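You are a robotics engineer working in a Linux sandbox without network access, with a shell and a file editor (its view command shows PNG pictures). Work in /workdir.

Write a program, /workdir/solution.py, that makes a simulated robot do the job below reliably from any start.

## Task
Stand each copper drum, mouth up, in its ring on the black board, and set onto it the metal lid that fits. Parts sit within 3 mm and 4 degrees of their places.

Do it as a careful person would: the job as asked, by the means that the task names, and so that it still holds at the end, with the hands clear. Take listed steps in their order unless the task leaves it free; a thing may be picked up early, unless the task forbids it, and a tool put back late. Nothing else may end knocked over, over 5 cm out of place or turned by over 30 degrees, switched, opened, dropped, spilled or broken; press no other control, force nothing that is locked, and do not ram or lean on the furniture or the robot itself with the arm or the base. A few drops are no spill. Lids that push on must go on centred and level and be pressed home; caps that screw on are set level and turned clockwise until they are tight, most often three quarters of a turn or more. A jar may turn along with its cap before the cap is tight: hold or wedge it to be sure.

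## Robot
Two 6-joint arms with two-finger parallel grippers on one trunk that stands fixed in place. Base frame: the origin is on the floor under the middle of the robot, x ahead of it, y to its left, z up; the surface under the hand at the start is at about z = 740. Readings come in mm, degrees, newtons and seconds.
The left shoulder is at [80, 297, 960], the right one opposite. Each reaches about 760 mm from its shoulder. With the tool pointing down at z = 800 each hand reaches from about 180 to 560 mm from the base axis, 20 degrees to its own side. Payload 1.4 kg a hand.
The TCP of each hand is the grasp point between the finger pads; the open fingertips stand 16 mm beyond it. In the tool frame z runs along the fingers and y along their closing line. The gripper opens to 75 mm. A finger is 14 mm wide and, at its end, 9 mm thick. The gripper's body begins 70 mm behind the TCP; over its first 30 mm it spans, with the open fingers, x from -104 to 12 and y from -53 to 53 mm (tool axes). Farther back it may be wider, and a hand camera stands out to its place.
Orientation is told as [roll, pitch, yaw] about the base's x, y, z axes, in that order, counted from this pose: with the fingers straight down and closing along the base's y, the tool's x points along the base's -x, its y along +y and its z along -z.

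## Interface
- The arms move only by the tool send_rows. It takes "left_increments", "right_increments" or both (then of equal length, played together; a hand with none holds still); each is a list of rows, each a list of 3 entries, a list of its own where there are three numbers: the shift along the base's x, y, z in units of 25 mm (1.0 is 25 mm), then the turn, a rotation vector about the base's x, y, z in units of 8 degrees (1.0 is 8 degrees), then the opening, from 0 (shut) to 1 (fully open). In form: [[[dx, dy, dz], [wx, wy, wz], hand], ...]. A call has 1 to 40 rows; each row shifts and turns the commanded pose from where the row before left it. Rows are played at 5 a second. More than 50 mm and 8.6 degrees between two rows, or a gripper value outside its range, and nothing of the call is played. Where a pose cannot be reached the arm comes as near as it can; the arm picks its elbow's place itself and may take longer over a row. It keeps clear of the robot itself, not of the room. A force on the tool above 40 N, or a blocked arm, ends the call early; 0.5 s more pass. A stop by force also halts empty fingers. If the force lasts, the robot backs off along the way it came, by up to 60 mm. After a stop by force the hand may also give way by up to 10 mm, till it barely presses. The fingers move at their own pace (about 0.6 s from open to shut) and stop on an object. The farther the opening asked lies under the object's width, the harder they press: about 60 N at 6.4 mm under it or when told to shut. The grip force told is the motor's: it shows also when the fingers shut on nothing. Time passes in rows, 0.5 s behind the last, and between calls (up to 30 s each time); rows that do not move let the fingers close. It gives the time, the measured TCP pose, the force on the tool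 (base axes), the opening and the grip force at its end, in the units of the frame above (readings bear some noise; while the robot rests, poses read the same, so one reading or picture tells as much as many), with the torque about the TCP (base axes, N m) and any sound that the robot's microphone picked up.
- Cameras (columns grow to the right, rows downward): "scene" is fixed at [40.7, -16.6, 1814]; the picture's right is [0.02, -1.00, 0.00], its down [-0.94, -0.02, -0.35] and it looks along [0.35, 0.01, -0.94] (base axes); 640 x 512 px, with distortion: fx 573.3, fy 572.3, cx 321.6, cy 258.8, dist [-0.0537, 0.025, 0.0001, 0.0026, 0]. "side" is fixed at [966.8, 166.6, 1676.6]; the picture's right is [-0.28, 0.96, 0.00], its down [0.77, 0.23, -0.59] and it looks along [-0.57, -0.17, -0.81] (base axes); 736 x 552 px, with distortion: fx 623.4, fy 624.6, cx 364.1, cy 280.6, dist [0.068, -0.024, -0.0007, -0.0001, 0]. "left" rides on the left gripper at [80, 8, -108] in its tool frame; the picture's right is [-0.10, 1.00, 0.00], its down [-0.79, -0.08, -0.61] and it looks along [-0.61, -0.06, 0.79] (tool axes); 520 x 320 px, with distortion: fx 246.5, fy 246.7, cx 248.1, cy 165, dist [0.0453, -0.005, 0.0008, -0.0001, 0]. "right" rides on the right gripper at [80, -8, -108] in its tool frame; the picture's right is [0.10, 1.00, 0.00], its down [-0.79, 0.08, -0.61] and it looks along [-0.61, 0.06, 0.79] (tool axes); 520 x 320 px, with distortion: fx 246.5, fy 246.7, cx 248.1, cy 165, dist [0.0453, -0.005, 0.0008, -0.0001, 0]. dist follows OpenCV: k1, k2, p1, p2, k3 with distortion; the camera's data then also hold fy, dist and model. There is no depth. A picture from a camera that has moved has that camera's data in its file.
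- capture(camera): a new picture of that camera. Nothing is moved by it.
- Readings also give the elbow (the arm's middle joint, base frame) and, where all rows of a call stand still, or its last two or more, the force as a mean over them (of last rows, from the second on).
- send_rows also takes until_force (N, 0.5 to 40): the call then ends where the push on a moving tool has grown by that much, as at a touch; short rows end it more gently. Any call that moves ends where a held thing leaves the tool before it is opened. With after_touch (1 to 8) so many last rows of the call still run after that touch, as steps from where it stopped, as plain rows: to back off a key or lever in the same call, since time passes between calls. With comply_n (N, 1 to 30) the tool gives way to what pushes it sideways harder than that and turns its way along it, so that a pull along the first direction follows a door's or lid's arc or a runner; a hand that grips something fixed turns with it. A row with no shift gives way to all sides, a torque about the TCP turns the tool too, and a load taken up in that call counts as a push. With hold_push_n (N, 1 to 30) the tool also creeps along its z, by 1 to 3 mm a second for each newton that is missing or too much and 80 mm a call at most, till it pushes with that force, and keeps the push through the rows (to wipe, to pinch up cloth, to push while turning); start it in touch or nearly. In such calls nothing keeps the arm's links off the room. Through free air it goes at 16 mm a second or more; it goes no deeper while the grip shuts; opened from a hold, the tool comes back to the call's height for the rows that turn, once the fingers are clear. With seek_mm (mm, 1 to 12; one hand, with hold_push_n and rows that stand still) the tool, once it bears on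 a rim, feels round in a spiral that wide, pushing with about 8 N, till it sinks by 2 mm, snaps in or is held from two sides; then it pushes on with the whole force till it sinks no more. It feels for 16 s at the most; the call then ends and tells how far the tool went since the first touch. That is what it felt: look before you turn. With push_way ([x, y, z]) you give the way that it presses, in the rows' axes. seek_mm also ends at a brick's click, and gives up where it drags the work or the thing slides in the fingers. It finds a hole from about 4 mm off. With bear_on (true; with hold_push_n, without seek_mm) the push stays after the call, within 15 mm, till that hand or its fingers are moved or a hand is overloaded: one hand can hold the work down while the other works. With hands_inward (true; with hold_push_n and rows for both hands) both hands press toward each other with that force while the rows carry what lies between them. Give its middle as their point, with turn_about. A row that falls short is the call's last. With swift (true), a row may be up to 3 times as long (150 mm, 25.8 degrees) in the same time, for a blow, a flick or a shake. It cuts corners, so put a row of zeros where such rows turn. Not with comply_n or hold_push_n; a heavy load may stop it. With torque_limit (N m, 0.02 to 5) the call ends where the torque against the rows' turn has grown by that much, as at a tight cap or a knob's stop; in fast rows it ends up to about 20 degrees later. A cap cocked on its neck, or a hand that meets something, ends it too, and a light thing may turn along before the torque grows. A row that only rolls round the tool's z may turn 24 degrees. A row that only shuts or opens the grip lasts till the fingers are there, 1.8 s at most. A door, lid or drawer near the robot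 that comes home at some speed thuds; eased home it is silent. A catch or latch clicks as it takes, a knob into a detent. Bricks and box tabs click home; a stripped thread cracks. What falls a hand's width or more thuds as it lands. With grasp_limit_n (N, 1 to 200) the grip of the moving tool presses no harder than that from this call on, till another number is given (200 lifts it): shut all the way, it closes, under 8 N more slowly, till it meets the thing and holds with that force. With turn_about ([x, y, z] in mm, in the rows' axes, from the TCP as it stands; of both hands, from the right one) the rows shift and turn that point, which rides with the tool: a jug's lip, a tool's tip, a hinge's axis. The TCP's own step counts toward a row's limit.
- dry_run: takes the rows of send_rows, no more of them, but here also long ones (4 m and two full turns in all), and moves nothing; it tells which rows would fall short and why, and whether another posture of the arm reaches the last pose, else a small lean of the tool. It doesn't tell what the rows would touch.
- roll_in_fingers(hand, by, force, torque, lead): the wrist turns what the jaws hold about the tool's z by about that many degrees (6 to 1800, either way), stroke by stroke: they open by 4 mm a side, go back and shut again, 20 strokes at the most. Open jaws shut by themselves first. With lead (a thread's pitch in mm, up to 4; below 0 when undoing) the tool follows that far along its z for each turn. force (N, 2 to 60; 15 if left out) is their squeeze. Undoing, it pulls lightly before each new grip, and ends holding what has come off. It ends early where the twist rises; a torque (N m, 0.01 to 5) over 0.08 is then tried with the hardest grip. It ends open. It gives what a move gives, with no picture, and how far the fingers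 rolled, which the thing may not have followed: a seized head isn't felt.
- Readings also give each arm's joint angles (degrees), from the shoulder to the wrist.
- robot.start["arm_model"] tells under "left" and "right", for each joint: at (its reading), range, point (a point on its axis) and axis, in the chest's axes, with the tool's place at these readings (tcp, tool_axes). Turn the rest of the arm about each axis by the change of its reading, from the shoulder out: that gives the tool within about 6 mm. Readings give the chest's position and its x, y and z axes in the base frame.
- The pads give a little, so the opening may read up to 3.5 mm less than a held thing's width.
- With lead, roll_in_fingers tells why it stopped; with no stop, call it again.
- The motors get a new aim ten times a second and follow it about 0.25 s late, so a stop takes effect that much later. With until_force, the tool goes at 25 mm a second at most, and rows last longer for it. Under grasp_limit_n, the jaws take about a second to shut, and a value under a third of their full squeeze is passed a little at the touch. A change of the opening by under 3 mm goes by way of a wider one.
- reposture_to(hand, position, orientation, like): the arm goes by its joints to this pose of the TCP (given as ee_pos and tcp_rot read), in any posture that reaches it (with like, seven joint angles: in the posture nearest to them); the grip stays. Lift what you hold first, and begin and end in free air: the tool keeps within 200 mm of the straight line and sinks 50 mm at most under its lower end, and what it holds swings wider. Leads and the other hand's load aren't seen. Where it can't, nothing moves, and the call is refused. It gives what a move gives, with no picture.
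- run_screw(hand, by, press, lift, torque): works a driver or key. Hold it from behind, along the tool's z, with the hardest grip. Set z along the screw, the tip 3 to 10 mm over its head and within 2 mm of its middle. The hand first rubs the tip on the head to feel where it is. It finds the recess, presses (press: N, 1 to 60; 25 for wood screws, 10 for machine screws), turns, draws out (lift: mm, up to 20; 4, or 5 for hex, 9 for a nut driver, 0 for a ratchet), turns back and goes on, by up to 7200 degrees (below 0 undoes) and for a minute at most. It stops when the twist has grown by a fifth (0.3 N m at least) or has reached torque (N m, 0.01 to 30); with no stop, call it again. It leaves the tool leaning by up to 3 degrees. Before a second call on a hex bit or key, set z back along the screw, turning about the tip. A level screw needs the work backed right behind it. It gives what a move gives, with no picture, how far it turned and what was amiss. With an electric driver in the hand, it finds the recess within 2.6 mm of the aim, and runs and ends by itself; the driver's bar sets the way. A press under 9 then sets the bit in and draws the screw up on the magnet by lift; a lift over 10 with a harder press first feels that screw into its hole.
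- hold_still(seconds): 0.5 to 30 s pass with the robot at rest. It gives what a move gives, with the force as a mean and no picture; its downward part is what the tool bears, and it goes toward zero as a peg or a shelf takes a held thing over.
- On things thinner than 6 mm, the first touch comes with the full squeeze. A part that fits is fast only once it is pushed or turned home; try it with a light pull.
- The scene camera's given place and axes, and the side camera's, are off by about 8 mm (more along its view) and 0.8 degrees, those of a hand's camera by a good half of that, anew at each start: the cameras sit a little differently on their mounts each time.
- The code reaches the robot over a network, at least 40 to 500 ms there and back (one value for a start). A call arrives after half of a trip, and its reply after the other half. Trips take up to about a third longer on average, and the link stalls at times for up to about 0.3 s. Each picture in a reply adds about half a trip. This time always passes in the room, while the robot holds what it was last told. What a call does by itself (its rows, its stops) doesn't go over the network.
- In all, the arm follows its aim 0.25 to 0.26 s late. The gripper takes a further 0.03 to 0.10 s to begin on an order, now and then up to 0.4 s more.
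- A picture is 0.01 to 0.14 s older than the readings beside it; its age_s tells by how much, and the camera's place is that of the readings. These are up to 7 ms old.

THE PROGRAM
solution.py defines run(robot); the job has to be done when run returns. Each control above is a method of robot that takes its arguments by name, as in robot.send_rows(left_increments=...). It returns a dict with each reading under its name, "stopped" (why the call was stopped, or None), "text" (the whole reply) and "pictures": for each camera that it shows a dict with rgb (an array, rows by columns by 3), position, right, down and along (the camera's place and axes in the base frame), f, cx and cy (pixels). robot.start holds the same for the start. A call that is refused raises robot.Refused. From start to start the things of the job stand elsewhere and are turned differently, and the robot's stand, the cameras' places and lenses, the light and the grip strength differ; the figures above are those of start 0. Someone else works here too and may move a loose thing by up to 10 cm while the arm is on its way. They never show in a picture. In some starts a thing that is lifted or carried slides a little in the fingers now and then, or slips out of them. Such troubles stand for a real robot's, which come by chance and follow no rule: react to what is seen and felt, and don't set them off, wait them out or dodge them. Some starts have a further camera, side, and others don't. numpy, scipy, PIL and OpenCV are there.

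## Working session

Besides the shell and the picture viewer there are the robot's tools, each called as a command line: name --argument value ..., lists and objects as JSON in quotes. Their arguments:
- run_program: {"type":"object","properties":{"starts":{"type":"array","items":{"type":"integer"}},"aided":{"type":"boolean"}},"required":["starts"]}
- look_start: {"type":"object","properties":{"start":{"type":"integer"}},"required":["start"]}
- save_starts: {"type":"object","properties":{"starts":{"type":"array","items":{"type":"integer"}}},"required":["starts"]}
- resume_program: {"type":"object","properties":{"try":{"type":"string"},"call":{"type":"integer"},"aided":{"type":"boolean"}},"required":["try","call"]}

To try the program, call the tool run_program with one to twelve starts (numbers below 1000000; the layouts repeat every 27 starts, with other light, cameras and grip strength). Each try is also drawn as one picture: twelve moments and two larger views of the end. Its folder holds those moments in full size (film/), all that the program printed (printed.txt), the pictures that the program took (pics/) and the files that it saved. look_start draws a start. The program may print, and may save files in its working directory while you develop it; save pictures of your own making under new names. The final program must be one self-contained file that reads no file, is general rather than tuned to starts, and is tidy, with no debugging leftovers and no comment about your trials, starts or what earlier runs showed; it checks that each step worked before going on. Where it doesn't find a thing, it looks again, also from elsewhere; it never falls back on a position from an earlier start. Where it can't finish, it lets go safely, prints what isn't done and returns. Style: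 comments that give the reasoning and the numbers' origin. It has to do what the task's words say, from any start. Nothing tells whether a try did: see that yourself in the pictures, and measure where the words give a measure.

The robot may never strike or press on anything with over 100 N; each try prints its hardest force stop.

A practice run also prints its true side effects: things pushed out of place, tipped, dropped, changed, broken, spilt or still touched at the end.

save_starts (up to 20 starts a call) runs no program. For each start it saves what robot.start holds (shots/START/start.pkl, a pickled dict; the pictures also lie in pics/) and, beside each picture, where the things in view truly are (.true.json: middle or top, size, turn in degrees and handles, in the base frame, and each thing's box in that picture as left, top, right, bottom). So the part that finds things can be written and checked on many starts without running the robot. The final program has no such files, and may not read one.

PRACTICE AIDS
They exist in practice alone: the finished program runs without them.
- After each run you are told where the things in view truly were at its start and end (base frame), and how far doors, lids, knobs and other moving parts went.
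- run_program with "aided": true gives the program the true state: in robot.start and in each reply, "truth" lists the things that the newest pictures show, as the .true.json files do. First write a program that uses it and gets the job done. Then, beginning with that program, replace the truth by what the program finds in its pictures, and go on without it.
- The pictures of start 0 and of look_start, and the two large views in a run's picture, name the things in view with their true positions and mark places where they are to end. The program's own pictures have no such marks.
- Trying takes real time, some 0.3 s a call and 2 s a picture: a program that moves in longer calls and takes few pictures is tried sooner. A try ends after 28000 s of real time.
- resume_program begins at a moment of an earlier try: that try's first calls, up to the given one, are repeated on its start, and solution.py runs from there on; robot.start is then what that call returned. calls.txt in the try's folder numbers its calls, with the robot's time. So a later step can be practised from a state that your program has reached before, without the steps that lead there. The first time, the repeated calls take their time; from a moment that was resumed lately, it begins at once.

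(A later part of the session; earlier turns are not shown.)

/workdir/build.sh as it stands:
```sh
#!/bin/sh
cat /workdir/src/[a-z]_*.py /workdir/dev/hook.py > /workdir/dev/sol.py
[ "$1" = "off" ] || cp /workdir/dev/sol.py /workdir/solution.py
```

```bash
cd /workdir && cat src/e_job.py
```

```text
# ---------------------------------------------------------------- choosing grasps

GRIP_DEPTH = 4.0                                 # of the TCP under a drum's rim: deeper, the fingers' broad backs meet it
WALL_OPENING, KNOB_OPENING = 40.0, 56.0          # 12 mm or more of play at either side of a wall or a knob
APPROACH = 60.0                                  # a part is first looked at from this far back along the fingers
LEANS = (0, 8, -8, 14, -14, 20, -20, 25, 30, 35, 40, 45, 50)    # of the fingers, about their closing line
EASY_LEANS = LEANS[:7]                           # leaning more, the camera sees too little of the seat
PLINTH_FRONT, PLINTH_HALF_WIDTH = 195.0, 420.0   # the plate that carries the arms, with 25 mm to spare


@dataclass
class Plan:
    arm: Arm
    grasp: np.ndarray                            # the tool's pose in the part's frame
    pick_yaw: float                              # how the part's frame is turned when taken ...
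    put_yaw: float                               # ... and when set down; the parts are round, so any will do
    end: np.ndarray                              # where it is set down
    cost: float


def spun(frame, yaw):
    """The pose of a round thing, turned about its own axis to this yaw."""
    return pose(frame[:3, 3], swing(UP, frame[:3, 2]) @ turn(np.asarray(yaw, float)[..., None] * UP))


def backed(tool, distance):
    return tool @ pose((0, 0, -distance))


def working_opening(part):
    return WALL_OPENING if part.is_drum else KNOB_OPENING


def grasps(part, leans):
    """Tool poses in the part's frame, with their leans. The fingers close level, across the wall or the knob."""
    if not part.is_drum:
        return [(pose((0, 0, KNOB_MIDDLE), turn([0, -lean, 0]) @ TOOL_DOWN), lean) for lean in leans]
    # A finger is wider on the side away from the camera; its width lies centred on the curved wall.
    return [(pose((0.22 * lean - 8.5, side * (part.radius - WALL_INSET), part.height - GRIP_DEPTH),
                  turn([0, -lean, 0]) @ TOOL_DOWN), lean) for lean in leans if lean >= 0 for side in (-1, 1)]


def crowding(tools, opening, tubes):
    """The cost of having a hand at these poses among other things; infinite where it would touch one."""
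    fingers = [(x, side * (opening / 2 + thickness), z) for side in (-1, 1)
               for x, thickness, z in ((0, 9, 16), (7, 9, 0), (-24, 9, 3), (7, 14, -30), (-38, 14, -10), (7, 24, -55))]
    body = grid([-104, -46, 12], [-53, 0, 53], [-70])
    camera = grid([65, 105], [-28, 0, 28], [-88, -128])         # a box round the camera's stated place
    points = carry_points(tools, np.vstack([fingers, body, camera]))
    room = points[..., 2] - TABLE_Z
    for tube in tubes:
        room = np.minimum(room, tube.clearance(points))
    on_plinth = (points[..., 0] < PLINTH_FRONT) & (np.abs(points[..., 1]) < PLINTH_HALF_WIDTH) & (points[..., 2] < 930)
    room = np.where(on_plinth, 0, room).min(-1)
    return np.where(room > 2.0, np.maximum(0, 16.0 - room) ** 2 / 8.0, np.inf)


def awkwardness(arm, part, tools, tubes):
    """The cost of taking or leaving a part with the tool at these poses, with the way in and the lift."""
    cost = crowding(tools, working_opening(part), tubes) + arm.strain(tools)
    cost += 0.25 * (arm.strain(shifted(tools, 40.0 * UP)) + arm.strain(backed(tools, APPROACH)))
    for tried_arm, tried in part.tried:                         # what did not work is not simply repeated
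        cost += 10.0 * (tried_arm is arm) * (np.linalg.norm(difference(tools, tried), axis=-1) < 25.0)
    return cost


def plan_move(scene, part, start, end, leans, to_seat):
    """The easiest way to take a part from one pose to another in one grasp, or None."""
    options = grasps(part, leans)
    frames, yaws = np.array([grasp for grasp, _ in options]), np.arange(-180, 180, 10.0)
    tubes, best = scene.obstacles(part), None
    lean_cost = np.array([lean ** 2 / 40.0 for _, lean in options])
    for arm in scene.arms:
        taking, leaving = (awkwardness(arm, part, spun(place, yaws)[None] @ frames[:, None], tubes)
                           + (((yaws - arm.chain.bearing(place[:3, 3]) + 180) % 360 - 180) / 70.0) ** 2
                           for place in (start, end))
        if to_seat:
            # The camera sees widest to its sides: turned square to the board, it sees the other rings.
            leaving += (np.maximum(0, np.abs(yaws) - 10) / 12.0) ** 2
        total = taking.min(1) + leaving.min(1) + lean_cost
        index = total.argmin()
        if np.isfinite(total[index]) and (best is None or total[index] < best.cost):
            best = Plan(arm, frames[index], yaws[taking[index].argmin()], yaws[leaving[index].argmin()], end, total[index])
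    return best


def free_spots(scene, part):
    """Spots beyond or beside the board, well within the arms' reach, where the part has 15 mm of room."""
    spots = grid(np.arange(320, 570, 15), np.arange(-560, 460, 15), [TABLE_Z])
    return spots[(scene.room(spots, part) > part.radius + 15.0) & (spots[:, 0] > scene.board[0, 3])]


def plan_relay(scene, part, seat):
    """For a part that no one grasp brings home: a move to a free spot from which it can be seated, or None."""
    spots = pose(free_spots(scene, part))
    far = [np.linalg.norm(spots[:, :2, 3] - min((arm.chain.foot for arm in scene.arms),
                                                key=lambda foot: np.linalg.norm(place[:2, 3] - foot)), axis=1)
           for place in (seat, part.pose)]
    # An upright hand reaches about 440 mm from its shoulder with ease, a leaning one 560.
    rim = part.radius if part.is_drum else 0.0
    awkward = np.maximum(0, far[0] - rim - 440) + 0.5 * np.maximum(0, far[1] - 560) + 0.1 * apart(spots, part.pose)
    tried = [part.pose]
    for spot in spots[np.argsort(awkward)]:
        if len(tried) < 10 and all(apart(spot, other) > 45.0 for other in tried):
            tried.append(spot)
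            plan = (plan_move(scene, part, spot, seat, EASY_LEANS, True)
                    and plan_move(scene, part, part.pose, spot, LEANS, False))
            if plan:
                return plan
    return None


# ---------------------------------------------------------------- the job

PATIENCE = 10                                    # attempts at one part before it is left


class Job:
    def __init__(self, robot):
        self.robot = robot
        self.arms = [Arm(robot, side) for side in ("left", "right")]
        self.scene = Scene(robot, self.arms)
        self.held = None                         # (arm, part, the part's pose in the tool's frame)

    def pick(self, part, plan):
        """From the approach, steer the fingers round the part by sight, shut them and lift it a little."""
        arm, start, back = plan.arm, spun(part.pose, plan.pick_yaw), APPROACH
        slack = CLOSE_UP if part.pose[2, 3] < TABLE_Z + 1.0 else PERCHED
        for looks in range(8):
            match = self.scene.see(arm.look(), part, start, slack)
            note("  see", part.name, round(match.score, 2), round(match.share, 2), match.count, difference(match.pose, start))
            if match.share < 0.55:
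                part.mirages.append(part.pose)
                part.pose = None
                raise Trouble(f"the {part.name} is not where it was seen")
            steady = looks > 0 and apart(match.pose, start) < 4.0
            start = spun(match.pose, plan.pick_yaw)
            grasp = start @ plan.grasp
            miss = (inverse(grasp) @ arm.tool)[:3, 3]
            note("  miss", miss)
            if np.abs(miss).max() < 2.0 + 0.3 * looks:
                break
            if np.isinf(crowding(grasp, working_opening(part), self.scene.obstacles(part)) + arm.strain(grasp, 0.0)):
                part.pose = shifted(part.pose, (start - part.pose)[:3, 3] * [1, 1, 0])
                raise Trouble(f"the {part.name} stands where this grasp does not fit")
            # 28 mm back, the fingertips are still over the part. They go on only when two looks agree.
            back = 0.0 if steady or back == 0.0 else 28.0
            arm.opening = working_opening(part)
            arm.settle(arm.within_reach(backed(grasp, back)) if back else grasp, within=2.0)
        else:
            raise Trouble(f"the hand does not get into place at the {part.name}")
        self.held = (arm, part, inverse(arm.tool) @ start)
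        arm.grip(0.0)
        note("  shut", arm.width)
        arm.load = (part.weight, carry_points(self.held[2], 0.4 * part.height * UP[None])[0])
        if not self.gripping():
            raise Trouble(f"the fingers shut on nothing at the {part.name}")
        arm.move(arm.within_reach(shifted(arm.tool, 30.0 * UP)), 10.0)
        self.check_hold(arm.look())

    def gripping(self):
        """Shut on nothing, the jaws read under 0.3 mm; on a drum's wall 2.7 or more, on a knob about 31."""
        arm, part, _ = self.held
        return arm.load is not None and arm.width > (1.2 if part.is_drum else KNOB_RADIUS / 2)

    def check_hold(self, view):
        """Measure the held part anew and return its pose; it may have slid in the fingers, or out of them."""
        arm, part, in_hand = self.held
        match = self.scene.see(view, part, arm.tool @ in_hand, IN_HAND)
        note("  held", round(match.score, 2), round(match.share, 2), match.count, arm.width, difference(match.pose, arm.tool @ in_hand), "tcp in part", (inverse(match.pose) @ arm.tool)[:3, 3])
        if match.share < 0.5 or not self.gripping():
            raise Trouble(f"the {part.name} is not to be seen in the hand")
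        self.held = (arm, part, inverse(arm.tool) @ match.pose)
        return match.pose

    def carry(self, end, hover):
        """Bring the held part to `hover` over a pose, passing 25 mm over whatever stands near its way."""
        arm, part, in_hand = self.held
        goal = arm.within_reach(shifted(end, hover * UP) @ inverse(in_hand))
        track = arm.chain.forward(arm.route(goal, False) + arm.zero) @ in_hand
        tops = [tube.frame[2, 3] + tube.top for tube in self.scene.tubes(part)
                if apart(track, tube.frame).min() < tube.outer + part.radius + 30.0]
        above_underside = (arm.tool - arm.tool @ in_hand)[2, 3]
        arm.travel(goal, max(tops + [TABLE_Z + BOARD_HEIGHT]) + 25.0 + above_underside, 30.0)

    def tool_for(self, held, seat, height):
        """The tool pose that holds the part square over the seat, at a height."""
        wanted = pose(seat[:3, 3] + height * seat[:3, 2], swing(held[:3, 2], seat[:3, 2]) @ held[:3, :3])
        return wanted @ inverse(held) @ self.held[0].tool

    def lower(self):
        """Let the held part down until something bears it: the soft arm then stays 6 mm short, pressing some 5 N."""
        arm = self.held[0]
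        goal = arm.tool
        while arm.tool[2, 3] < goal[2, 3] + 6.0 and goal[2, 3] > TABLE_Z + 20.0:
            goal = shifted(goal, -4.0 * UP)
            arm.move(goal, 4.0, free=False)

    def let_go(self, opening):
        arm = self.held[0]
        arm.relax()
        arm.grip(opening)
        self.held = None
        arm.move(arm.within_reach(backed(arm.tool, 40.0)), 10.0)

    def put_down(self, spot):
        """Set the held part on the table."""
        arm, part, _ = self.held
        self.carry(spot, 25.0)
        arm.settle(self.tool_for(self.check_hold(arm.look()), spot, 3.0), 8.0, within=3.0, free=False)
        self.lower()
        part.pose = pose(spot[:3, 3])
        self.let_go(working_opening(part))

    def seat_part(self, plan):
        """Line the held part up over its seat, lower it, and let go once it is seen to be home and centred."""
        arm, part, _ = self.held
        seat = self.scene.seat(part)
        # A ring is a funnel that opens 4 mm wider than the wall; a lid's plug has about half that play.
        hover, play = (RING_TOP - RING_FLOOR + 9.0, 2.0) if part.is_drum else (PLUG_HEIGHT + 4.0, 1.0)
        self.carry(spun(plan.end, plan.put_yaw), hover + 22.0)
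        height, aim = hover, np.zeros(2)
        for looks in range(20):
            view = arm.look()
            held = self.check_hold(view)
            board = self.scene.see_board(view, part, held)
            offset = inverse(board @ seat) @ held
            aside, above, tilt = offset[:2, 3], offset[2, 3], angle_between(offset[:3, 2], UP)
            note("  OFFSET", offset[:3, 3], round(tilt, 1), "height", height, "aim", aim)
            leeway = 0.1 * looks                 # the arm's friction sets a limit to how well it can do
            if height < 0:
                if above < 2.3 and np.linalg.norm(aside) < 1.2 + leeway:
                    break
                # The way down drifts alike each time, so aim against that; and a part caught on one side
                # leans toward the hole, by a degree for about 0.4 mm that it has to go.
                aim = np.clip(aim - 0.6 * aside + 0.4 * np.degrees(offset[:2, 2]), -2.5, 2.5)
                height = 3.0 if above < 2.3 else hover
            elif np.linalg.norm(aside - aim) < play + leeway and tilt < 2.0 + leeway and above < height + 6.0:
                height = -3.0 - 2.0 * leeway     # under the seat, so that the soft arm presses lightly
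            goal = self.tool_for(held, board @ seat @ pose((*aim, 0)), height)
            if height == hover:
                arm.settle(goal, 8.0, play)
            else:
                arm.move(goal, 5.0, free=False)
        else:
            raise Trouble(f"the {part.name} does not go home")
        part.pose = self.scene.board @ inverse(board) @ held
        self.let_go(18.0 if part.is_drum else 44.0)             # 6 mm a side: the next drum is close
        self.scene.inspect(arm, part, held)

    def transfer(self, part):
        """One attempt to bring a part to its seat, or to a spot from which that can be done."""
        seat = self.scene.board @ self.scene.seat(part)
        plan = plan_move(self.scene, part, part.pose, seat, EASY_LEANS, True) or plan_relay(self.scene, part, seat)
        if plan is None:
            raise Trouble(f"no hand reaches the {part.name}")
        arm, grasp = plan.arm, spun(part.pose, plan.pick_yaw) @ plan.grasp
        note("PLAN", part.name, arm.side, part.pose[:3, 3], plan.grasp[:3, 3], "lean", round(np.degrees(np.arcsin(plan.grasp[0, 2]))), plan.pick_yaw, plan.put_yaw, round(plan.cost, 1), plan.end[:3, 3], plan.end is seat)
        part.tried.append((arm, grasp))
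        arm.travel(backed(grasp, APPROACH), CLEAR_HEIGHT)
        if apart(part.pose, seat) < 12.0:                       # it may have fallen right into its place
            self.scene.inspect(arm, part, part.pose)
            if part.seated:
                return
        self.pick(part, plan)
        if plan.end is seat:
            self.seat_part(plan)
        else:
            self.put_down(spun(plan.end, plan.put_yaw))

    def free_hand(self):
        """After a trouble: set down on the table what the hand still holds, and open it."""
        arm, part, in_hand = self.held
        if self.gripping():
            held = arm.tool @ in_hand
            spots = pose(free_spots(self.scene, part), swing(held[:3, 2], UP) @ held[:3, :3])
            cost = awkwardness(arm, part, spots @ inverse(in_hand), self.scene.obstacles(part)) + 0.1 * apart(spots, held)
            if np.isfinite(cost).any() and self.attempt(self.put_down, spots[cost.argmin()]):
                return
        if self.held and self.gripping():
            self.attempt(self.lower)
        part.pose = None
        if self.held:
            self.let_go(working_opening(part))

    def attempt(self, step, *arguments):
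        try:
            step(*arguments)
            return True
        except (Trouble, self.robot.Refused) as trouble:
            print(f"A step did not work: {trouble}.")
            return False

    def clear_away(self):
        """Leave both hands empty and parked, whatever went before."""
        for _ in range(3):
            if self.held:
                self.attempt(self.free_hand)
        for arm in self.arms:
            if not any(self.attempt(park, arm) for _ in range(3)):
                raise Trouble(f"the {arm.side} arm does not get clear")

    def next_part(self):
        """The drums, then their lids; but first whatever has landed on top of other things."""
        waiting = [part for part in self.scene.parts
                   if not part.seated and part.pose is not None and part.attempts < PATIENCE
                   and (part.is_drum or self.scene.drums[part.size].seated)]
        return max(waiting, key=lambda part: max(part.pose[2, 3], TABLE_Z + 3.0), default=None)

    def work(self):
        self.clear_away()
        self.scene.get_bearings()
        while True:
            self.scene.survey()
            part = self.next_part()
            if part is None:
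                return
            part.attempts += 1
            self.attempt(self.transfer, part)
            self.clear_away()


def run(robot):
    job = Job(robot)
    if not job.attempt(job.work):
        job.attempt(job.clear_away)
    left = [part.name for part in job.scene.parts if not part.seated]
    print("Not in place: " + ", ".join(left) + "." if left else "All drums stand in their rings with their lids on.")
```

```bash
cd /workdir && sed -n 1,56p src/d_scene.py; cat dev/hook.py dev/drop.py dev/final.py; ls dev runs | head -120
```

```text
# ---------------------------------------------------------------- what is where

FOUND = 0.62                                     # the least score of a true match; false ones stay under it
CLEAR_HEIGHT = TABLE_Z + 165.0                   # a TCP here has its fingertips 30 mm over the tallest lidded drum
BENCH = (200.0, 800.0, -800.0, 620.0)            # the stretch in x and y in which things are looked for
# Slack (mm along x, y, z; degrees about them) of a thing ...
ON_TABLE = np.array([10, 10, 8, 1.5, 1.5, 1])    # that stands level, seen from afar
ASKEW = np.array([12, 12, 15, 8, 8, 1])          # that lies anyhow on other things
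RESTING = np.array([12, 12, 2, 8, 8, 1])         # of which it is known what bears it
CLOSE_UP = np.array([6, 6, 4, 1.2, 1.2, 1])      # that stands level before a calibrated hand camera
PERCHED = np.array([6, 6, 8, 4, 4, 1])           # that lies on other things before it
IN_HAND = np.array([4, 4, 4, 4, 4, 1])           # that may have slid or tipped in the fingers


def bench_spots(step):
    return grid(np.arange(*BENCH[:2], step), np.arange(*BENCH[2:], step), [TABLE_Z])


def park(arm):
    """Draw the arm back to its own side, out of the other arm's and the fixed cameras' way."""
    goal = arm.looking_from(72.0 * np.sign(arm.chain.foot[1]), 250.0, 1000.0)
    if np.linalg.norm(goal[:3, 3] - arm.tool[:3, 3]) > 40.0:
        arm.rise_to(CLEAR_HEIGHT)
        arm.opening = FULL_OPENING
        arm.move(goal, 42.0, straight=False)
        arm.anchor()


class Scene:
    """The board and the parts as they were last seen, and the means of seeing them."""

    def __init__(self, robot, arms):
        self.robot, self.arms = robot, arms
        self.drums = [Part("drum", size) for size in range(3)]
        self.lids = [Part("lid", size) for size in range(3)]
        self.parts = self.drums + self.lids[::-1]               # the larger lids go first, so none can fall into a drum
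        self.board, self.board_edges = None, board_edges()
        self.corrections = {name: np.eye(4) for name in ("scene", "side") if name in robot.start["pictures"]}

    def seat(self, part):
        """Where a part belongs, in the board's frame. A lid shares out the play between its drum and the ring."""
        ring = pose((0, RING_Y[part.size], RING_FLOOR))
        if part.is_drum:
            return ring
        drum = self.drums[part.size]
        off_centre = (inverse(self.board @ ring) @ drum.pose)[:2, 3]
        return ring @ pose((*(0.6 * off_centre), drum.height - PLUG_HEIGHT))

    def tubes(self, *without):
        return ring_tubes(self.board) + [tube for part in self.parts if part not in without for tube in part.tubes()]

    def obstacles(self, part):
        """The other things as solids, but for a ring or drum that the part itself lies in."""
        return [tube if apart(tube.frame, part.pose) < tube.inner else Tube(tube.frame, 0, tube.outer, tube.foot, tube.top)
                for tube in self.tubes(part)]


# ======== development only
import pickle, time as _t
np.set_printoptions(suppress=True, linewidth=200, precision=1)
_REC = None
_TAMPER = lambda k, kw: kw
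_NOTES = []
_print = print
def print(*a):
    _NOTES.append(' '.join(map(str, a)))
    if _REC is None or type(_REC.r).__name__ == 'Replay' or not str(a[0]).startswith('['): _print(*a)
def note(*a):
    print(f"[{_REC.n:3d} p{_REC.pic:3d}]" if _REC else "", *[round(float(x), 2) if isinstance(x, (float, np.floating)) else x for x in a])
class _Rec:
    def __init__(s, r): s.r, s.start, s.Refused, s.log, s.n, s.pic = r, r.start, r.Refused, [], 0, 0; s.keep('start', {}, r.start)
    def keep(s, k, kw, out):
        o = dict(out); o['pictures'] = {c: {a: b for a, b in p.items() if a != 'rgb'} for c, p in out['pictures'].items()}; s.log.append((k, kw, o))
    def __getattr__(s, k):
        def f(**kw):
            kw = _TAMPER(k, kw); out = getattr(s.r, k)(**kw); s.n += 1; s.pic += k == 'capture'; s.keep(k, kw, out)
            if out.get('stopped'): note('STOPPED', out['stopped'])
            extra = [x for x in out if 'sound' in x or 'heard' in x or 'short' in x]
            if extra: note('EXTRA', {x: out[x] for x in extra})
            return out
        return f
_move = Arm.move
def _mv(self, goal, *a, **k):
    t0 = self.tool; _move(self, goal, *a, **k)
    note('      mv', self.side[0], goal[:3, 3], 'len', np.linalg.norm(goal[:3, 3] - t0[:3, 3]), 'err', difference(self.tool, goal), 'F', _REC.log[-1][2].get(self.side + '_wrist_force'))
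Arm.move = _mv
_PLAYS = []
_play = Arm.play
def _pl(self, aims, *a, **k):
    j0, a0 = self.joints.copy(), self.aim.copy()
    try: return _play(self, aims, *a, **k)
    finally: _PLAYS.append((self.side, _REC.n, j0, a0, np.array(aims), self.joints.copy(), self.width, self.load, self.sag(self.joints), self.leads.copy()))
Arm.play = _pl
_run = run
def run(robot):
    global _REC
    _REC = _Rec(robot); t = _t.process_time()
    try: _run(_REC)
    finally:
        print('cpu', _t.process_time() - t)
        if type(robot).__name__ != 'Replay': open('notes.txt', 'w').write('\n'.join(_NOTES) + '\n'); pickle.dump(_REC.log, open('log.pkl', 'wb')); pickle.dump(_PLAYS, open('plays.pkl', 'wb'))

# ======== practice test of the recovery: let parts fall on their way
_rng = None; _DROP = [None]; _DONE = set(); _CHANCE = 0.45
_carry = Job.carry
def _cy(self, end, hover):
    global _rng
    _rng = _rng or np.random.default_rng(int(abs(self.scene.board[0, 3] * 1000)))
    part = self.held[1]
    if part.name not in _DONE and hover > 30:
        _DONE.add(part.name)
        if _rng.random() < _CHANCE: _DROP[0] = _rng.uniform(0.35, 0.85); note('FORCED DROP', part.name, _DROP[0])
    try: _carry(self, end, hover)
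    finally: _DROP[0] = None
Job.carry = _cy
def _TAMPER(k, kw):
    if k == 'send_rows' and _DROP[0]:
        (key, rows), = kw.items()
        if np.linalg.norm(np.sum([r[0] for r in rows], 0)[:2]) * 25 > 80:
            i = int(_DROP[0] * len(rows)) - 2; _DROP[0] = None
            return {key: [[r[0], r[1], 0.65 if n >= i else r[2]] for n, r in enumerate(rows)]}
    return kw
_survey = Scene.survey
def _sv(self):
    _survey(self); t = _REC.log[-1][2].get('truth') or next((o.get('truth') for _, _, o in _REC.log[::-1] if o.get('truth')), None)
    note('TRUTH', t and [(x['name'][:1] + x['name'].split()[-1][:1], x.get('centre'), x.get('tilt')) for x in t])
Scene.survey = _sv
"""final.py [path]: src/* without the note() lines"""
import glob, sys, ast, re
text = ''.join(open(f).read() for f in sorted(glob.glob('/workdir/src/[a-z]_*.py')))
text = ''.join(l for l in text.splitlines(True) if not l.lstrip().startswith('note('))
assert not re.search(r'\bnote\b', text); tree = ast.parse(text)
for i, l in enumerate(text.splitlines(), 1):
    if len(l) > 120 or l != l.rstrip(): print('long', i, len(l), l.strip()[:70])
names = [n.id for n in ast.walk(tree) if isinstance(n, ast.Name) and isinstance(n.ctx, ast.Load)] + [n.attr for n in ast.walk(tree) if isinstance(n, ast.Attribute) and isinstance(n.ctx, ast.Load)]
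for n in ast.walk(tree):
    defs = [n.name] if isinstance(n, (ast.FunctionDef, ast.ClassDef)) else [n.id] if isinstance(n, ast.Name) and isinstance(n.ctx, ast.Store) else [a.asname or a.name for a in n.names] if isinstance(n, (ast.Import, ast.ImportFrom)) else [n.attr] if isinstance(n, ast.Attribute) and isinstance(n.ctx, ast.Store) else []
    for d in defs:
        if d not in names and not d.startswith('_') and d != 'run': print('unused', d, n.lineno)
open(sys.argv[1] if len(sys.argv) > 1 else '/workdir/dev/final_out.py', 'w').write(text); print(len(text.splitlines()), 'lines')
dev:
V.pkl
V2.pkl
brief.sh
bundle.py
cal.py
cal2.py
cal3.py
cald.py
calm.py
calring.py
chk.py
drop.py
ed.py
evalb.py
evald.py
evalm.py
evals.py
events.sh
exp1.py
final.py
final_out.py
fing.py
fing2.py
harv.py
harv2.py
hook.py
kin.py
kin2.py
mont.py
ov.py
ovb.py
plays.py
refit.py
replay.py
slips.py
sol.py
t1.py
v0.py

runs:
003_start0
004_start5
005_start5
006_start0
007_start5
008_start0
008_start5
009_start0
010_start1
010_start5
011_start2
011_start3
011_start4
011_start6
011_start7
011_start8
012_start10
012_start11
012_start12
012_start13
012_start14
012_start15
012_start16
012_start17
012_start9
013_start18
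013_start19
013_start20
013_start21
013_start22
013_start23
013_start24
013_start25
013_start26
014_start200
014_start201
014_start202
014_start203
014_start204
014_start205
```

View /workdir/runs/014_start205/film.png

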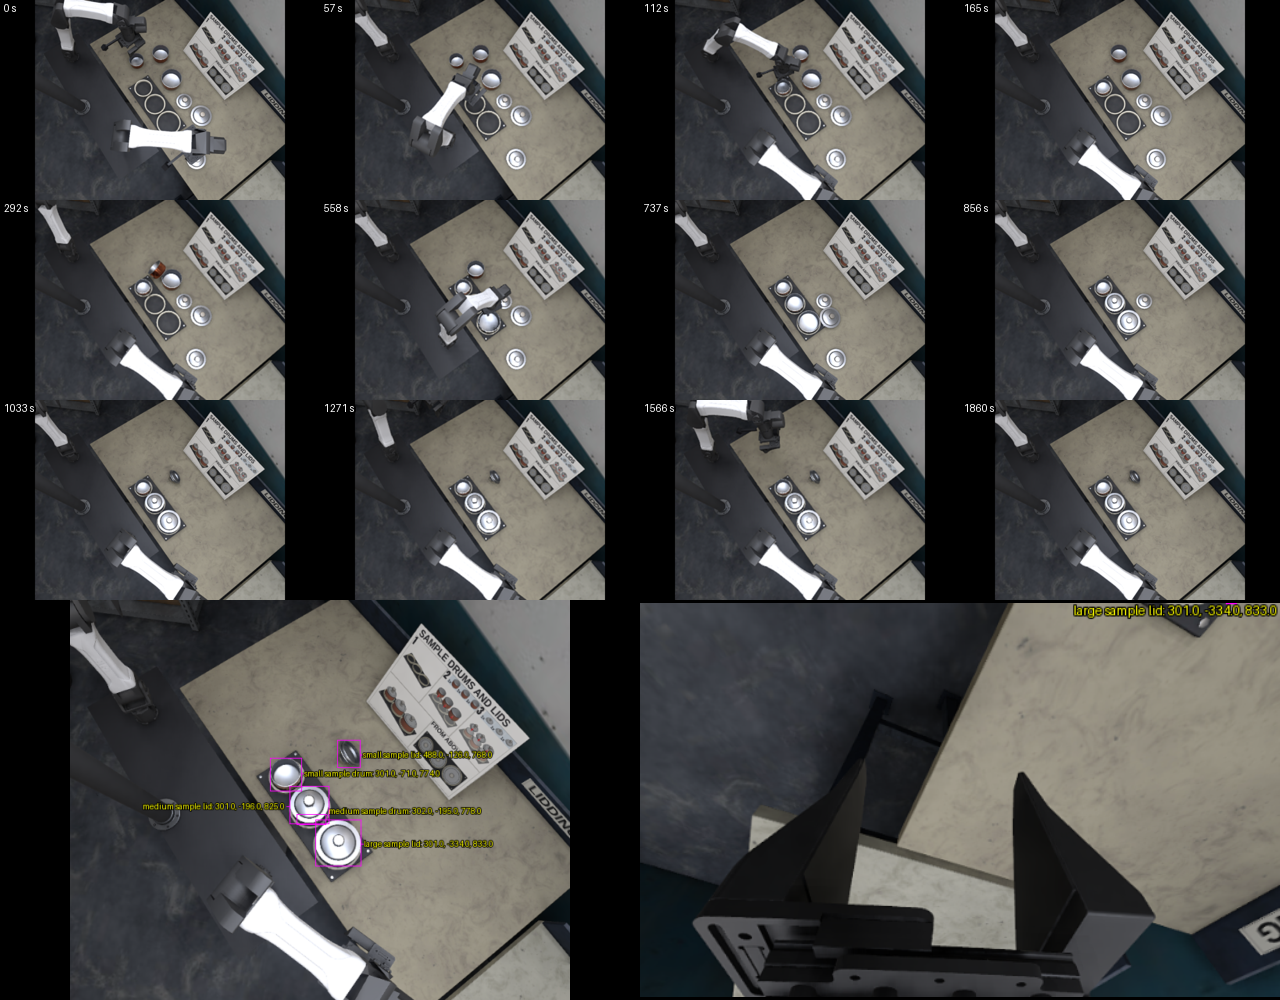

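```bash
cd /workdir && ./build.sh && for r in runs/014_*; do echo == $r; grep -E "found|did not work|FORCED" $r/notes.txt | tail -n +7 | cut -c1-140 | head -24; done
```

```text
== runs/014_start200
[102 p 34] FORCED DROP medium drum 0.68
A step did not work: the medium drum is not to be seen in the hand.
[114 p 37]   found medium drum 0.81 [423.5 -94.5 800.3] 0.76
[165 p 53] FORCED DROP large drum 0.36
A step did not work: the large drum is not to be seen in the hand.
[175 p 55]   found large drum 0.94 [ 513.2 -192.6  740. ] 0.0
== runs/014_start201
[ 43 p 17] FORCED DROP small drum 0.64
A step did not work: the small drum is not to be seen in the hand.
A step did not work: the small drum is not to be seen in the hand.
[ 56 p 20]   found small drum 0.91 [356.1 105.5 740. ] 0.0
[126 p 46] FORCED DROP large drum 0.64
A step did not work: the large drum is not to be seen in the hand.
[137 p 49]   found large drum 0.93 [ 465.8 -219.5  753.5] 10.75
[249 p 85] FORCED DROP small lid 0.82
A step did not work: the small lid is not to be seen in the hand.
[260 p 88]   found small lid 0.65 [ 335.4 -176.   872.2] 27.93
A step did not work: the small lid is not where it was seen.
[266 p 91]   found small lid 0.66 [ 317.6 -164.3  872.3] 28.79
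A step did not work: the small lid is not where it was seen.
[272 p 94]   found small lid 0.72 [ 365.4 -190.6  854. ] 10.81
A step did not work: the small lid is not where it was seen.
[278 p 97]   found small lid 0.62 [ 332.  -158.3  872.3] 42.63
A step did not work: the small lid is not where it was seen.
[284 p100]   found small lid 0.65 [ 350.2 -191.6  843.8] 11.63
A step did not work: the fingers shut on nothing at the small lid.
[303 p107]   found small lid 0.63 [ 355.8 -178.5  840.1] 10.36
A step did not work: the small lid is not where it was seen.
[315 p113]   found small lid 0.89 [ 328.6 -103.3  843.6] 2.2
A step did not work: the small lid is not where it was seen.
[323 p116]   found small lid 0.63 [ 366.3 -189.6  854. ] 11.36
== runs/014_start202
== runs/014_start203
A step did not work: the medium drum is not where it was seen.
[ 69 p 26]   found medium drum 0.81 [689.1  97.  740. ] 0.0
[137 p 47] FORCED DROP large drum 0.4
A step did not work: the large drum is not to be seen in the hand.
[147 p 49]   found large drum 0.92 [ 546.8 -172.1  740. ] 0.0
A step did not work: the right arm stopped in row 8 (right hand): the held thing left the tool; the commanded pose is now the measured one.
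[255 p 79]   found medium lid 0.94 [ 485.9 -580.4  740. ] 0.0
== runs/014_start204
[ 43 p 17] FORCED DROP small drum 0.54
A step did not work: the small drum is not to be seen in the hand.
A step did not work: the small drum is not to be seen in the hand.
[ 56 p 20]   found small drum 0.94 [323.4  47.2 740. ] 0.0
A step did not work: the large drum is not to be seen in the hand.
[171 p 57]   found large drum 0.94 [ 543.8 -138.3  740. ] 0.0
A step did not work: the large lid is not to be seen in the hand.
[223 p 75]   found large lid 0.94 [ 583.5 -390.5  740. ] 0.0
== runs/014_start205
A step did not work: the medium drum is not to be seen in the hand.
[ 81 p 27]   found medium drum 0.78 [520.  57. 740.] 0.0
[ 91 p 31] FORCED DROP medium drum 0.57
A step did not work: the medium drum is not to be seen in the hand.
[102 p 34]   found medium drum 0.63 [ 470.8 -410.   798.3] 16.72
A step did not work: the medium drum is not where it was seen.
[176 p 57]   found medium drum 0.85 [437.5 -24.  740. ] 0.0
[220 p 73] FORCED DROP large lid 0.57
A step did not work: the large lid is not to be seen in the hand.
A step did not work: the large lid is not to be seen in the hand.
[233 p 76]   found large lid 0.91 [ 429.8 -384.   740. ] 0.0
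A step did not work: the large lid is not where it was seen.
[240 p 78]   found large lid 0.8 [ 429.8 -384.   740. ] 0.0
A step did not work: the large lid is not where it was seen.
[247 p 80]   found large lid 0.68 [ 429.8 -384.   740. ] 0.0
A step did not work: the large lid is not where it was seen.
[255 p 83]   found large lid 0.77 [ 435.  -365.1  769.1] 8.92
[320 p105] FORCED DROP small lid 0.82
A step did not work: the small lid is not to be seen in the hand.
[331 p108]   found small lid 0.68 [ 306.9 -219.5  872.1] 29.34
A step did not work: the small lid is not where it was seen.
[337 p111]   found small lid 0.65 [ 292.2 -202.6  872.1] 39.84
A step did not work: the small lid is not where it was seen.
[343 p114]   found small lid 0.63 [ 310.8 -204.7  858.2] 41.75
```

```bash
cd /workdir && cat dev/slips.py | head -30; python3 dev/slips.py runs/01[0-3]_* 2>&1 | tail -30; for d in shots/*; do ls $d/pics 2>/dev/null | grep -c side.png; done | sort | uniq -c; cat dev/replay.py
```

```text
"""slips.py RUN... : for each grip, its time held, and when and where it was lost"""
import sys, pickle, numpy as np
for r in sys.argv[1:]:
    L = pickle.load(open(r + '/log.pkl', 'rb')); hold = {}; o = []
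    for i, (k, kw, out) in enumerate(L):
        for s in ('left', 'right'):
            rows = kw.get(s + '_increments')
            if not rows: continue
            w = out[s + '_gripper_width']; p = np.array(out[s + '_ee_pos']); t = out['time_s']
            if s not in hold and rows[0][2] == 0 and w > 1: hold[s] = [t, p, w, i, 0, p]
            elif s in hold:
                h = hold[s]; h[4] += np.linalg.norm(p - h[5]); h[5] = p
                if w < 1 or 'left the tool' in (out.get('stopped') or ''):
                    o.append(f'LOST({"lid" if h[2] > 20 else "drum"} call {i} after {t - h[0]:.1f}s, {i - h[3]} calls, path {h[4]:.0f} up {p[2] - h[1][2]:.0f} side {np.linalg.norm((p - h[1])[:2]):.0f})'); del hold[s]
                elif rows[-1][2] > 0: o.append(f'{t - h[0]:.0f}s'); del hold[s]
    print(r[5:], ' '.join(o))
010_start1 16s 33s 38s 69s 31s 39s
010_start5 28s 19s 21s 48s 25s 33s 33s
011_start2 17s 26s LOST(drum call 115 after 2.1s, 1 calls, path 34 up 34 side 2) 45s 62s LOST(lid call 229 after 5.0s, 3 calls, path 105 up 105 side 2) 70s LOST(lid call 310 after 5.9s, 3 calls, path 140 up 140 side 1) 41s 36s
011_start3 36s 29s 30s 66s 20s 30s 34s
011_start4 13s 20s 18s 42s 64s 22s 19s
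011_start6 17s 19s 39s 22s 35s 18s
011_start7 18s 18s 21s 22s 14s 24s 46s 27s 24s
011_start8 LOST(drum call 45 after 7.7s, 4 calls, path 219 up 62 side 171) 46s 30s 85s 72s 50s 33s 24s
012_start10 28s 24s 18s 24s 30s 15s 20s 28s 23s
012_start11 16s 20s 20s 35s 15s 20s 26s 17s
012_start12 19s 28s 26s 23s 25s 17s
012_start13 23s 30s 91s 104s 102s LOST(drum call 323 after 8.1s, 4 calls, path 261 up 98 side 166) 41s 27s 22s 28s
012_start14 21s 19s 24s 24s 16s 24s 26s 19s
012_start15 21s 20s LOST(drum call 102 after 5.8s, 3 calls, path 84 up 84 side 4) 21s 24s 27s 19s 31s
012_start16 19s 26s 33s 20s 28s 20s
012_start17 18s 21s 32s 22s 32s 27s 39s 31s 23s
012_start9 18s 19s 19s 28s LOST(lid call 170 after 1.8s, 1 calls, path 38 up 38 side 4) 24s 20s 17s
013_start18 18s 26s 36s 20s 27s 29s
013_start19 18s 26s 21s LOST(lid call 138 after 4.6s, 3 calls, path 106 up 106 side 6) 20s 20s 17s
013_start20 18s 24s 25s 21s 26s 23s
013_start21 19s 17s 20s 30s 21s 20s 19s
013_start22 20s LOST(drum call 70 after 9.0s, 4 calls, path 337 up 104 side 240) 46s 40s 26s LOST(lid call 192 after 5.3s, 3 calls, path 125 up 125 side 1) LOST(lid call 209 after 5.2s, 3 calls, path 130 up 130 side 3) 24s LOST(lid call 253 after 5.1s, 3 calls, path 108 up 108 side 1) 21s
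013_start23 20s 23s 21s 34s 25s 22s 24s
013_start24 17s 22s 32s 32s 19s 23s
013_start25 24s 22s 25s 21s 31s 21s 21s
013_start26 24s 21s 24s 32s 28s 24s 28s
     40 1
"""python3 dev/replay.py RUN [solution-file] : replays the logged replies; every View.fit result is kept in FITS."""
import sys, pickle, glob, os, numpy as np, cv2, re
class Done(BaseException): pass
class Replay:
    class Refused(Exception): pass
    def __init__(s, run):
        s.log = pickle.load(open(run + '/log.pkl', 'rb')); s.i = 0
        s.files = [f for f in sorted(glob.glob(run + '/pics/*.png'), key=lambda f: int(os.path.basename(f).split('_')[0])) if not os.path.basename(f).startswith('000')]
        s.p = 0; s.start = s.log[0][2]
        for c, p in s.start['pictures'].items(): p['rgb'] = cv2.imread(f'{run}/pics/000_{c}.png')[..., ::-1]
    def __getattr__(s, k):
        def f(**kw):
            s.i += 1
            if s.i >= len(s.log) or s.log[s.i][0] != k: raise Done(f'call {s.i}: {k}')
            o = dict(s.log[s.i][2]); o['pictures'] = {c: dict(p) for c, p in o['pictures'].items()}
            for c, p in o['pictures'].items():
                assert s.files[s.p].endswith(c + '.png'), (s.files[s.p], c)
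                p['rgb'] = cv2.imread(s.files[s.p])[..., ::-1]; p['file'] = s.files[s.p]; s.p += 1
            return o
        return f
def harvest(run, quiet=True):
    """Re-run the run's own solution; returns its module dict and a list of fits (picture, placement, tint, free, edges, pose, tubes, match, caller)."""
    import runpy, io, contextlib, inspect
    g = {'__name__': 'sol_replay'}; import types
    mod = types.ModuleType('sol_replay'); sys.modules['sol_replay'] = mod
    exec(compile(open(run + '/solution.py').read(), 'solution.py', 'exec'), mod.__dict__)
    V = mod.View; fits = []; init, fit = V.__init__, V.fit
    def i2(self, picture, *a, **k): init(self, picture, *a, **k); self.picture = picture
    def f2(self, edges, start, expected, slack, tubes=(), *a, **k):
        m = fit(self, edges, start, expected, slack, tubes, *a, **k)
        st = [f.function for f in inspect.stack(0)[1:7]]
        part = next((f.frame.f_locals['part'] for f in inspect.stack(0)[1:7] if 'part' in f.frame.f_locals), None)
        fits.append(dict(file=self.picture.get('file'), cam={k: v for k, v in self.picture.items() if k != 'rgb'}, placement=self.placement, tint=self.tint, free=np.packbits(self.free), pose=m.pose, start=start, score=m.score, share=m.share, count=m.count,
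                         tubes=[(t.frame, t.inner, t.outer, t.foot, t.top) for t in tubes], stack=st, name=part.name if part is not None and edges is part.edges else 'board', call=mod._REC.n))
        return m
    V.__init__, V.fit = i2, f2
    with contextlib.redirect_stdout(io.StringIO() if quiet else sys.stdout):
        try: mod.run(Replay(run))
        except Done as e: print('done', e, file=sys.stderr)
        except Exception as e: print('exc', repr(e), file=sys.stderr)
    best = {}
    for f in fits:
        k = (f['file'], f['name'])
        if k not in best or f['score'] > best[k]['score']: best[k] = f
    out = list(best.values()); pickle.dump(out, open(run + '/fits.pkl', 'wb'))
    return out
if __name__ == '__main__':
    for r in sys.argv[1:]: print(r, len(harvest(r)))
```

```bash
cd /workdir && cat dev/ed.py && python3 dev/final.py && cat dev/evals.py | head -50
```

```text
def sub(path, old, new, count=1):
    path = '/workdir/src/' + path; s = open(path).read(); assert s.count(old) >= 1, (path, old); open(path, 'w').write(s.replace(old, new, count))
long 283 123 return [Tube(frame, self.radius - 3.5, self.radius, 5.0, self.height),
long 446 126 tolerance = np.maximum(0.9, 0.8 * self.focal[0] / np.linalg.norm(carry
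long 461 122 LEAST_ELBOW = 36.0                               # the arm is straight
long 777 123 return [tube if apart(tube.frame, part.pose) < tube.inner else Tube(tu
long 808 126 return max((view.fit(self.board_edges, start, start, [25, 25, 25, 4, 4
long 809 124 for start in view.candidates(self.board_edges, frames, 4.0, (), 6, 8.0
long 846 122 best = max(seen.values() or [self.match_board(view, frames) for view i
long 915 121 step = 7.0 if part.is_drum else 10.0                                # 
long 947 127 if part in doubted and credit > FOUND and not covered(part) and all(ap
long 1024 122 GRIP_DEPTH = 4.0                                 # of the TCP under a 
long 1104 123 best = Plan(arm, frames[index], yaws[taking[index].argmin()], yaws[lea
long 1292 122 cost = awkwardness(arm, part, spots @ inverse(in_hand), self.scene.obs
unused UPPER_ARM 460
unused WRIST_SWAY 460
1343 lines
"""pretend the newest seated part is lost: does the askew search find it?"""
import sys, pickle, time; sys.path.insert(0, '/workdir/dev')
import sol; from sol import *
import ov
sol.note = lambda *a: None
class R: start = {'pictures': {}}
for r in sys.argv[1:]:
    done = set(); o = r[-6:]; empt = []; conf = []
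    for f in pickle.load(open(r + '/fixed.pkl', 'rb')):
        sc = Scene(R, []); sc.board = f['board']; v = ov.view_of(f)
        for p in sc.parts: p.pose, p.seated = f['parts'][p.name]
        for p in sc.drums:
            seat = sc.board @ sc.seat(p); l = sc.lids[p.size]
            if not p.seated and p.pose is not None and apart(p.pose, seat) > 50: empt.append(v.fit(p.edges, seat, seat, ON_TABLE, sc.tubes(p)).score)
            if p.seated and not l.seated: conf.append(v.fit(p.edges, p.pose, p.pose, ON_TABLE, sc.tubes(p)).score)
        for p in sc.parts:
            if p.seated and p.name not in done and 'scene' in f['file']:
                done.add(p.name); true = p.pose; p.seated = False; t = time.process_time(); p.pose = None
                M = sc.search(v, p, [p], True); U = [m.pose[2, 3] - true[2, 3] for m in M]; p.pose = true; p.seated = True
                o += f'\n  {p.name} {time.process_time() - t:.0f}s'
                seen = []
                for m, u in sorted(zip(M, U), key=lambda m: -m[0].score):
                    if m.score < .58 or any(np.linalg.norm((m.pose - s)[:3, 3]) < 4 for s in seen): continue
                    seen.append(m.pose); d = np.linalg.norm((m.pose - true)[:3, 3])
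                    o += f' | {"T" if d < 15 else "f"} {m.score:.2f} u{u:.0f} d{d:.0f} t{angle_between(m.pose[:3, 2], UP):.0f}'
    print(o, '\n  empty max', round(max(empt), 2), 'confirm', np.round(sorted(conf)[:5], 2), flush=True)
```

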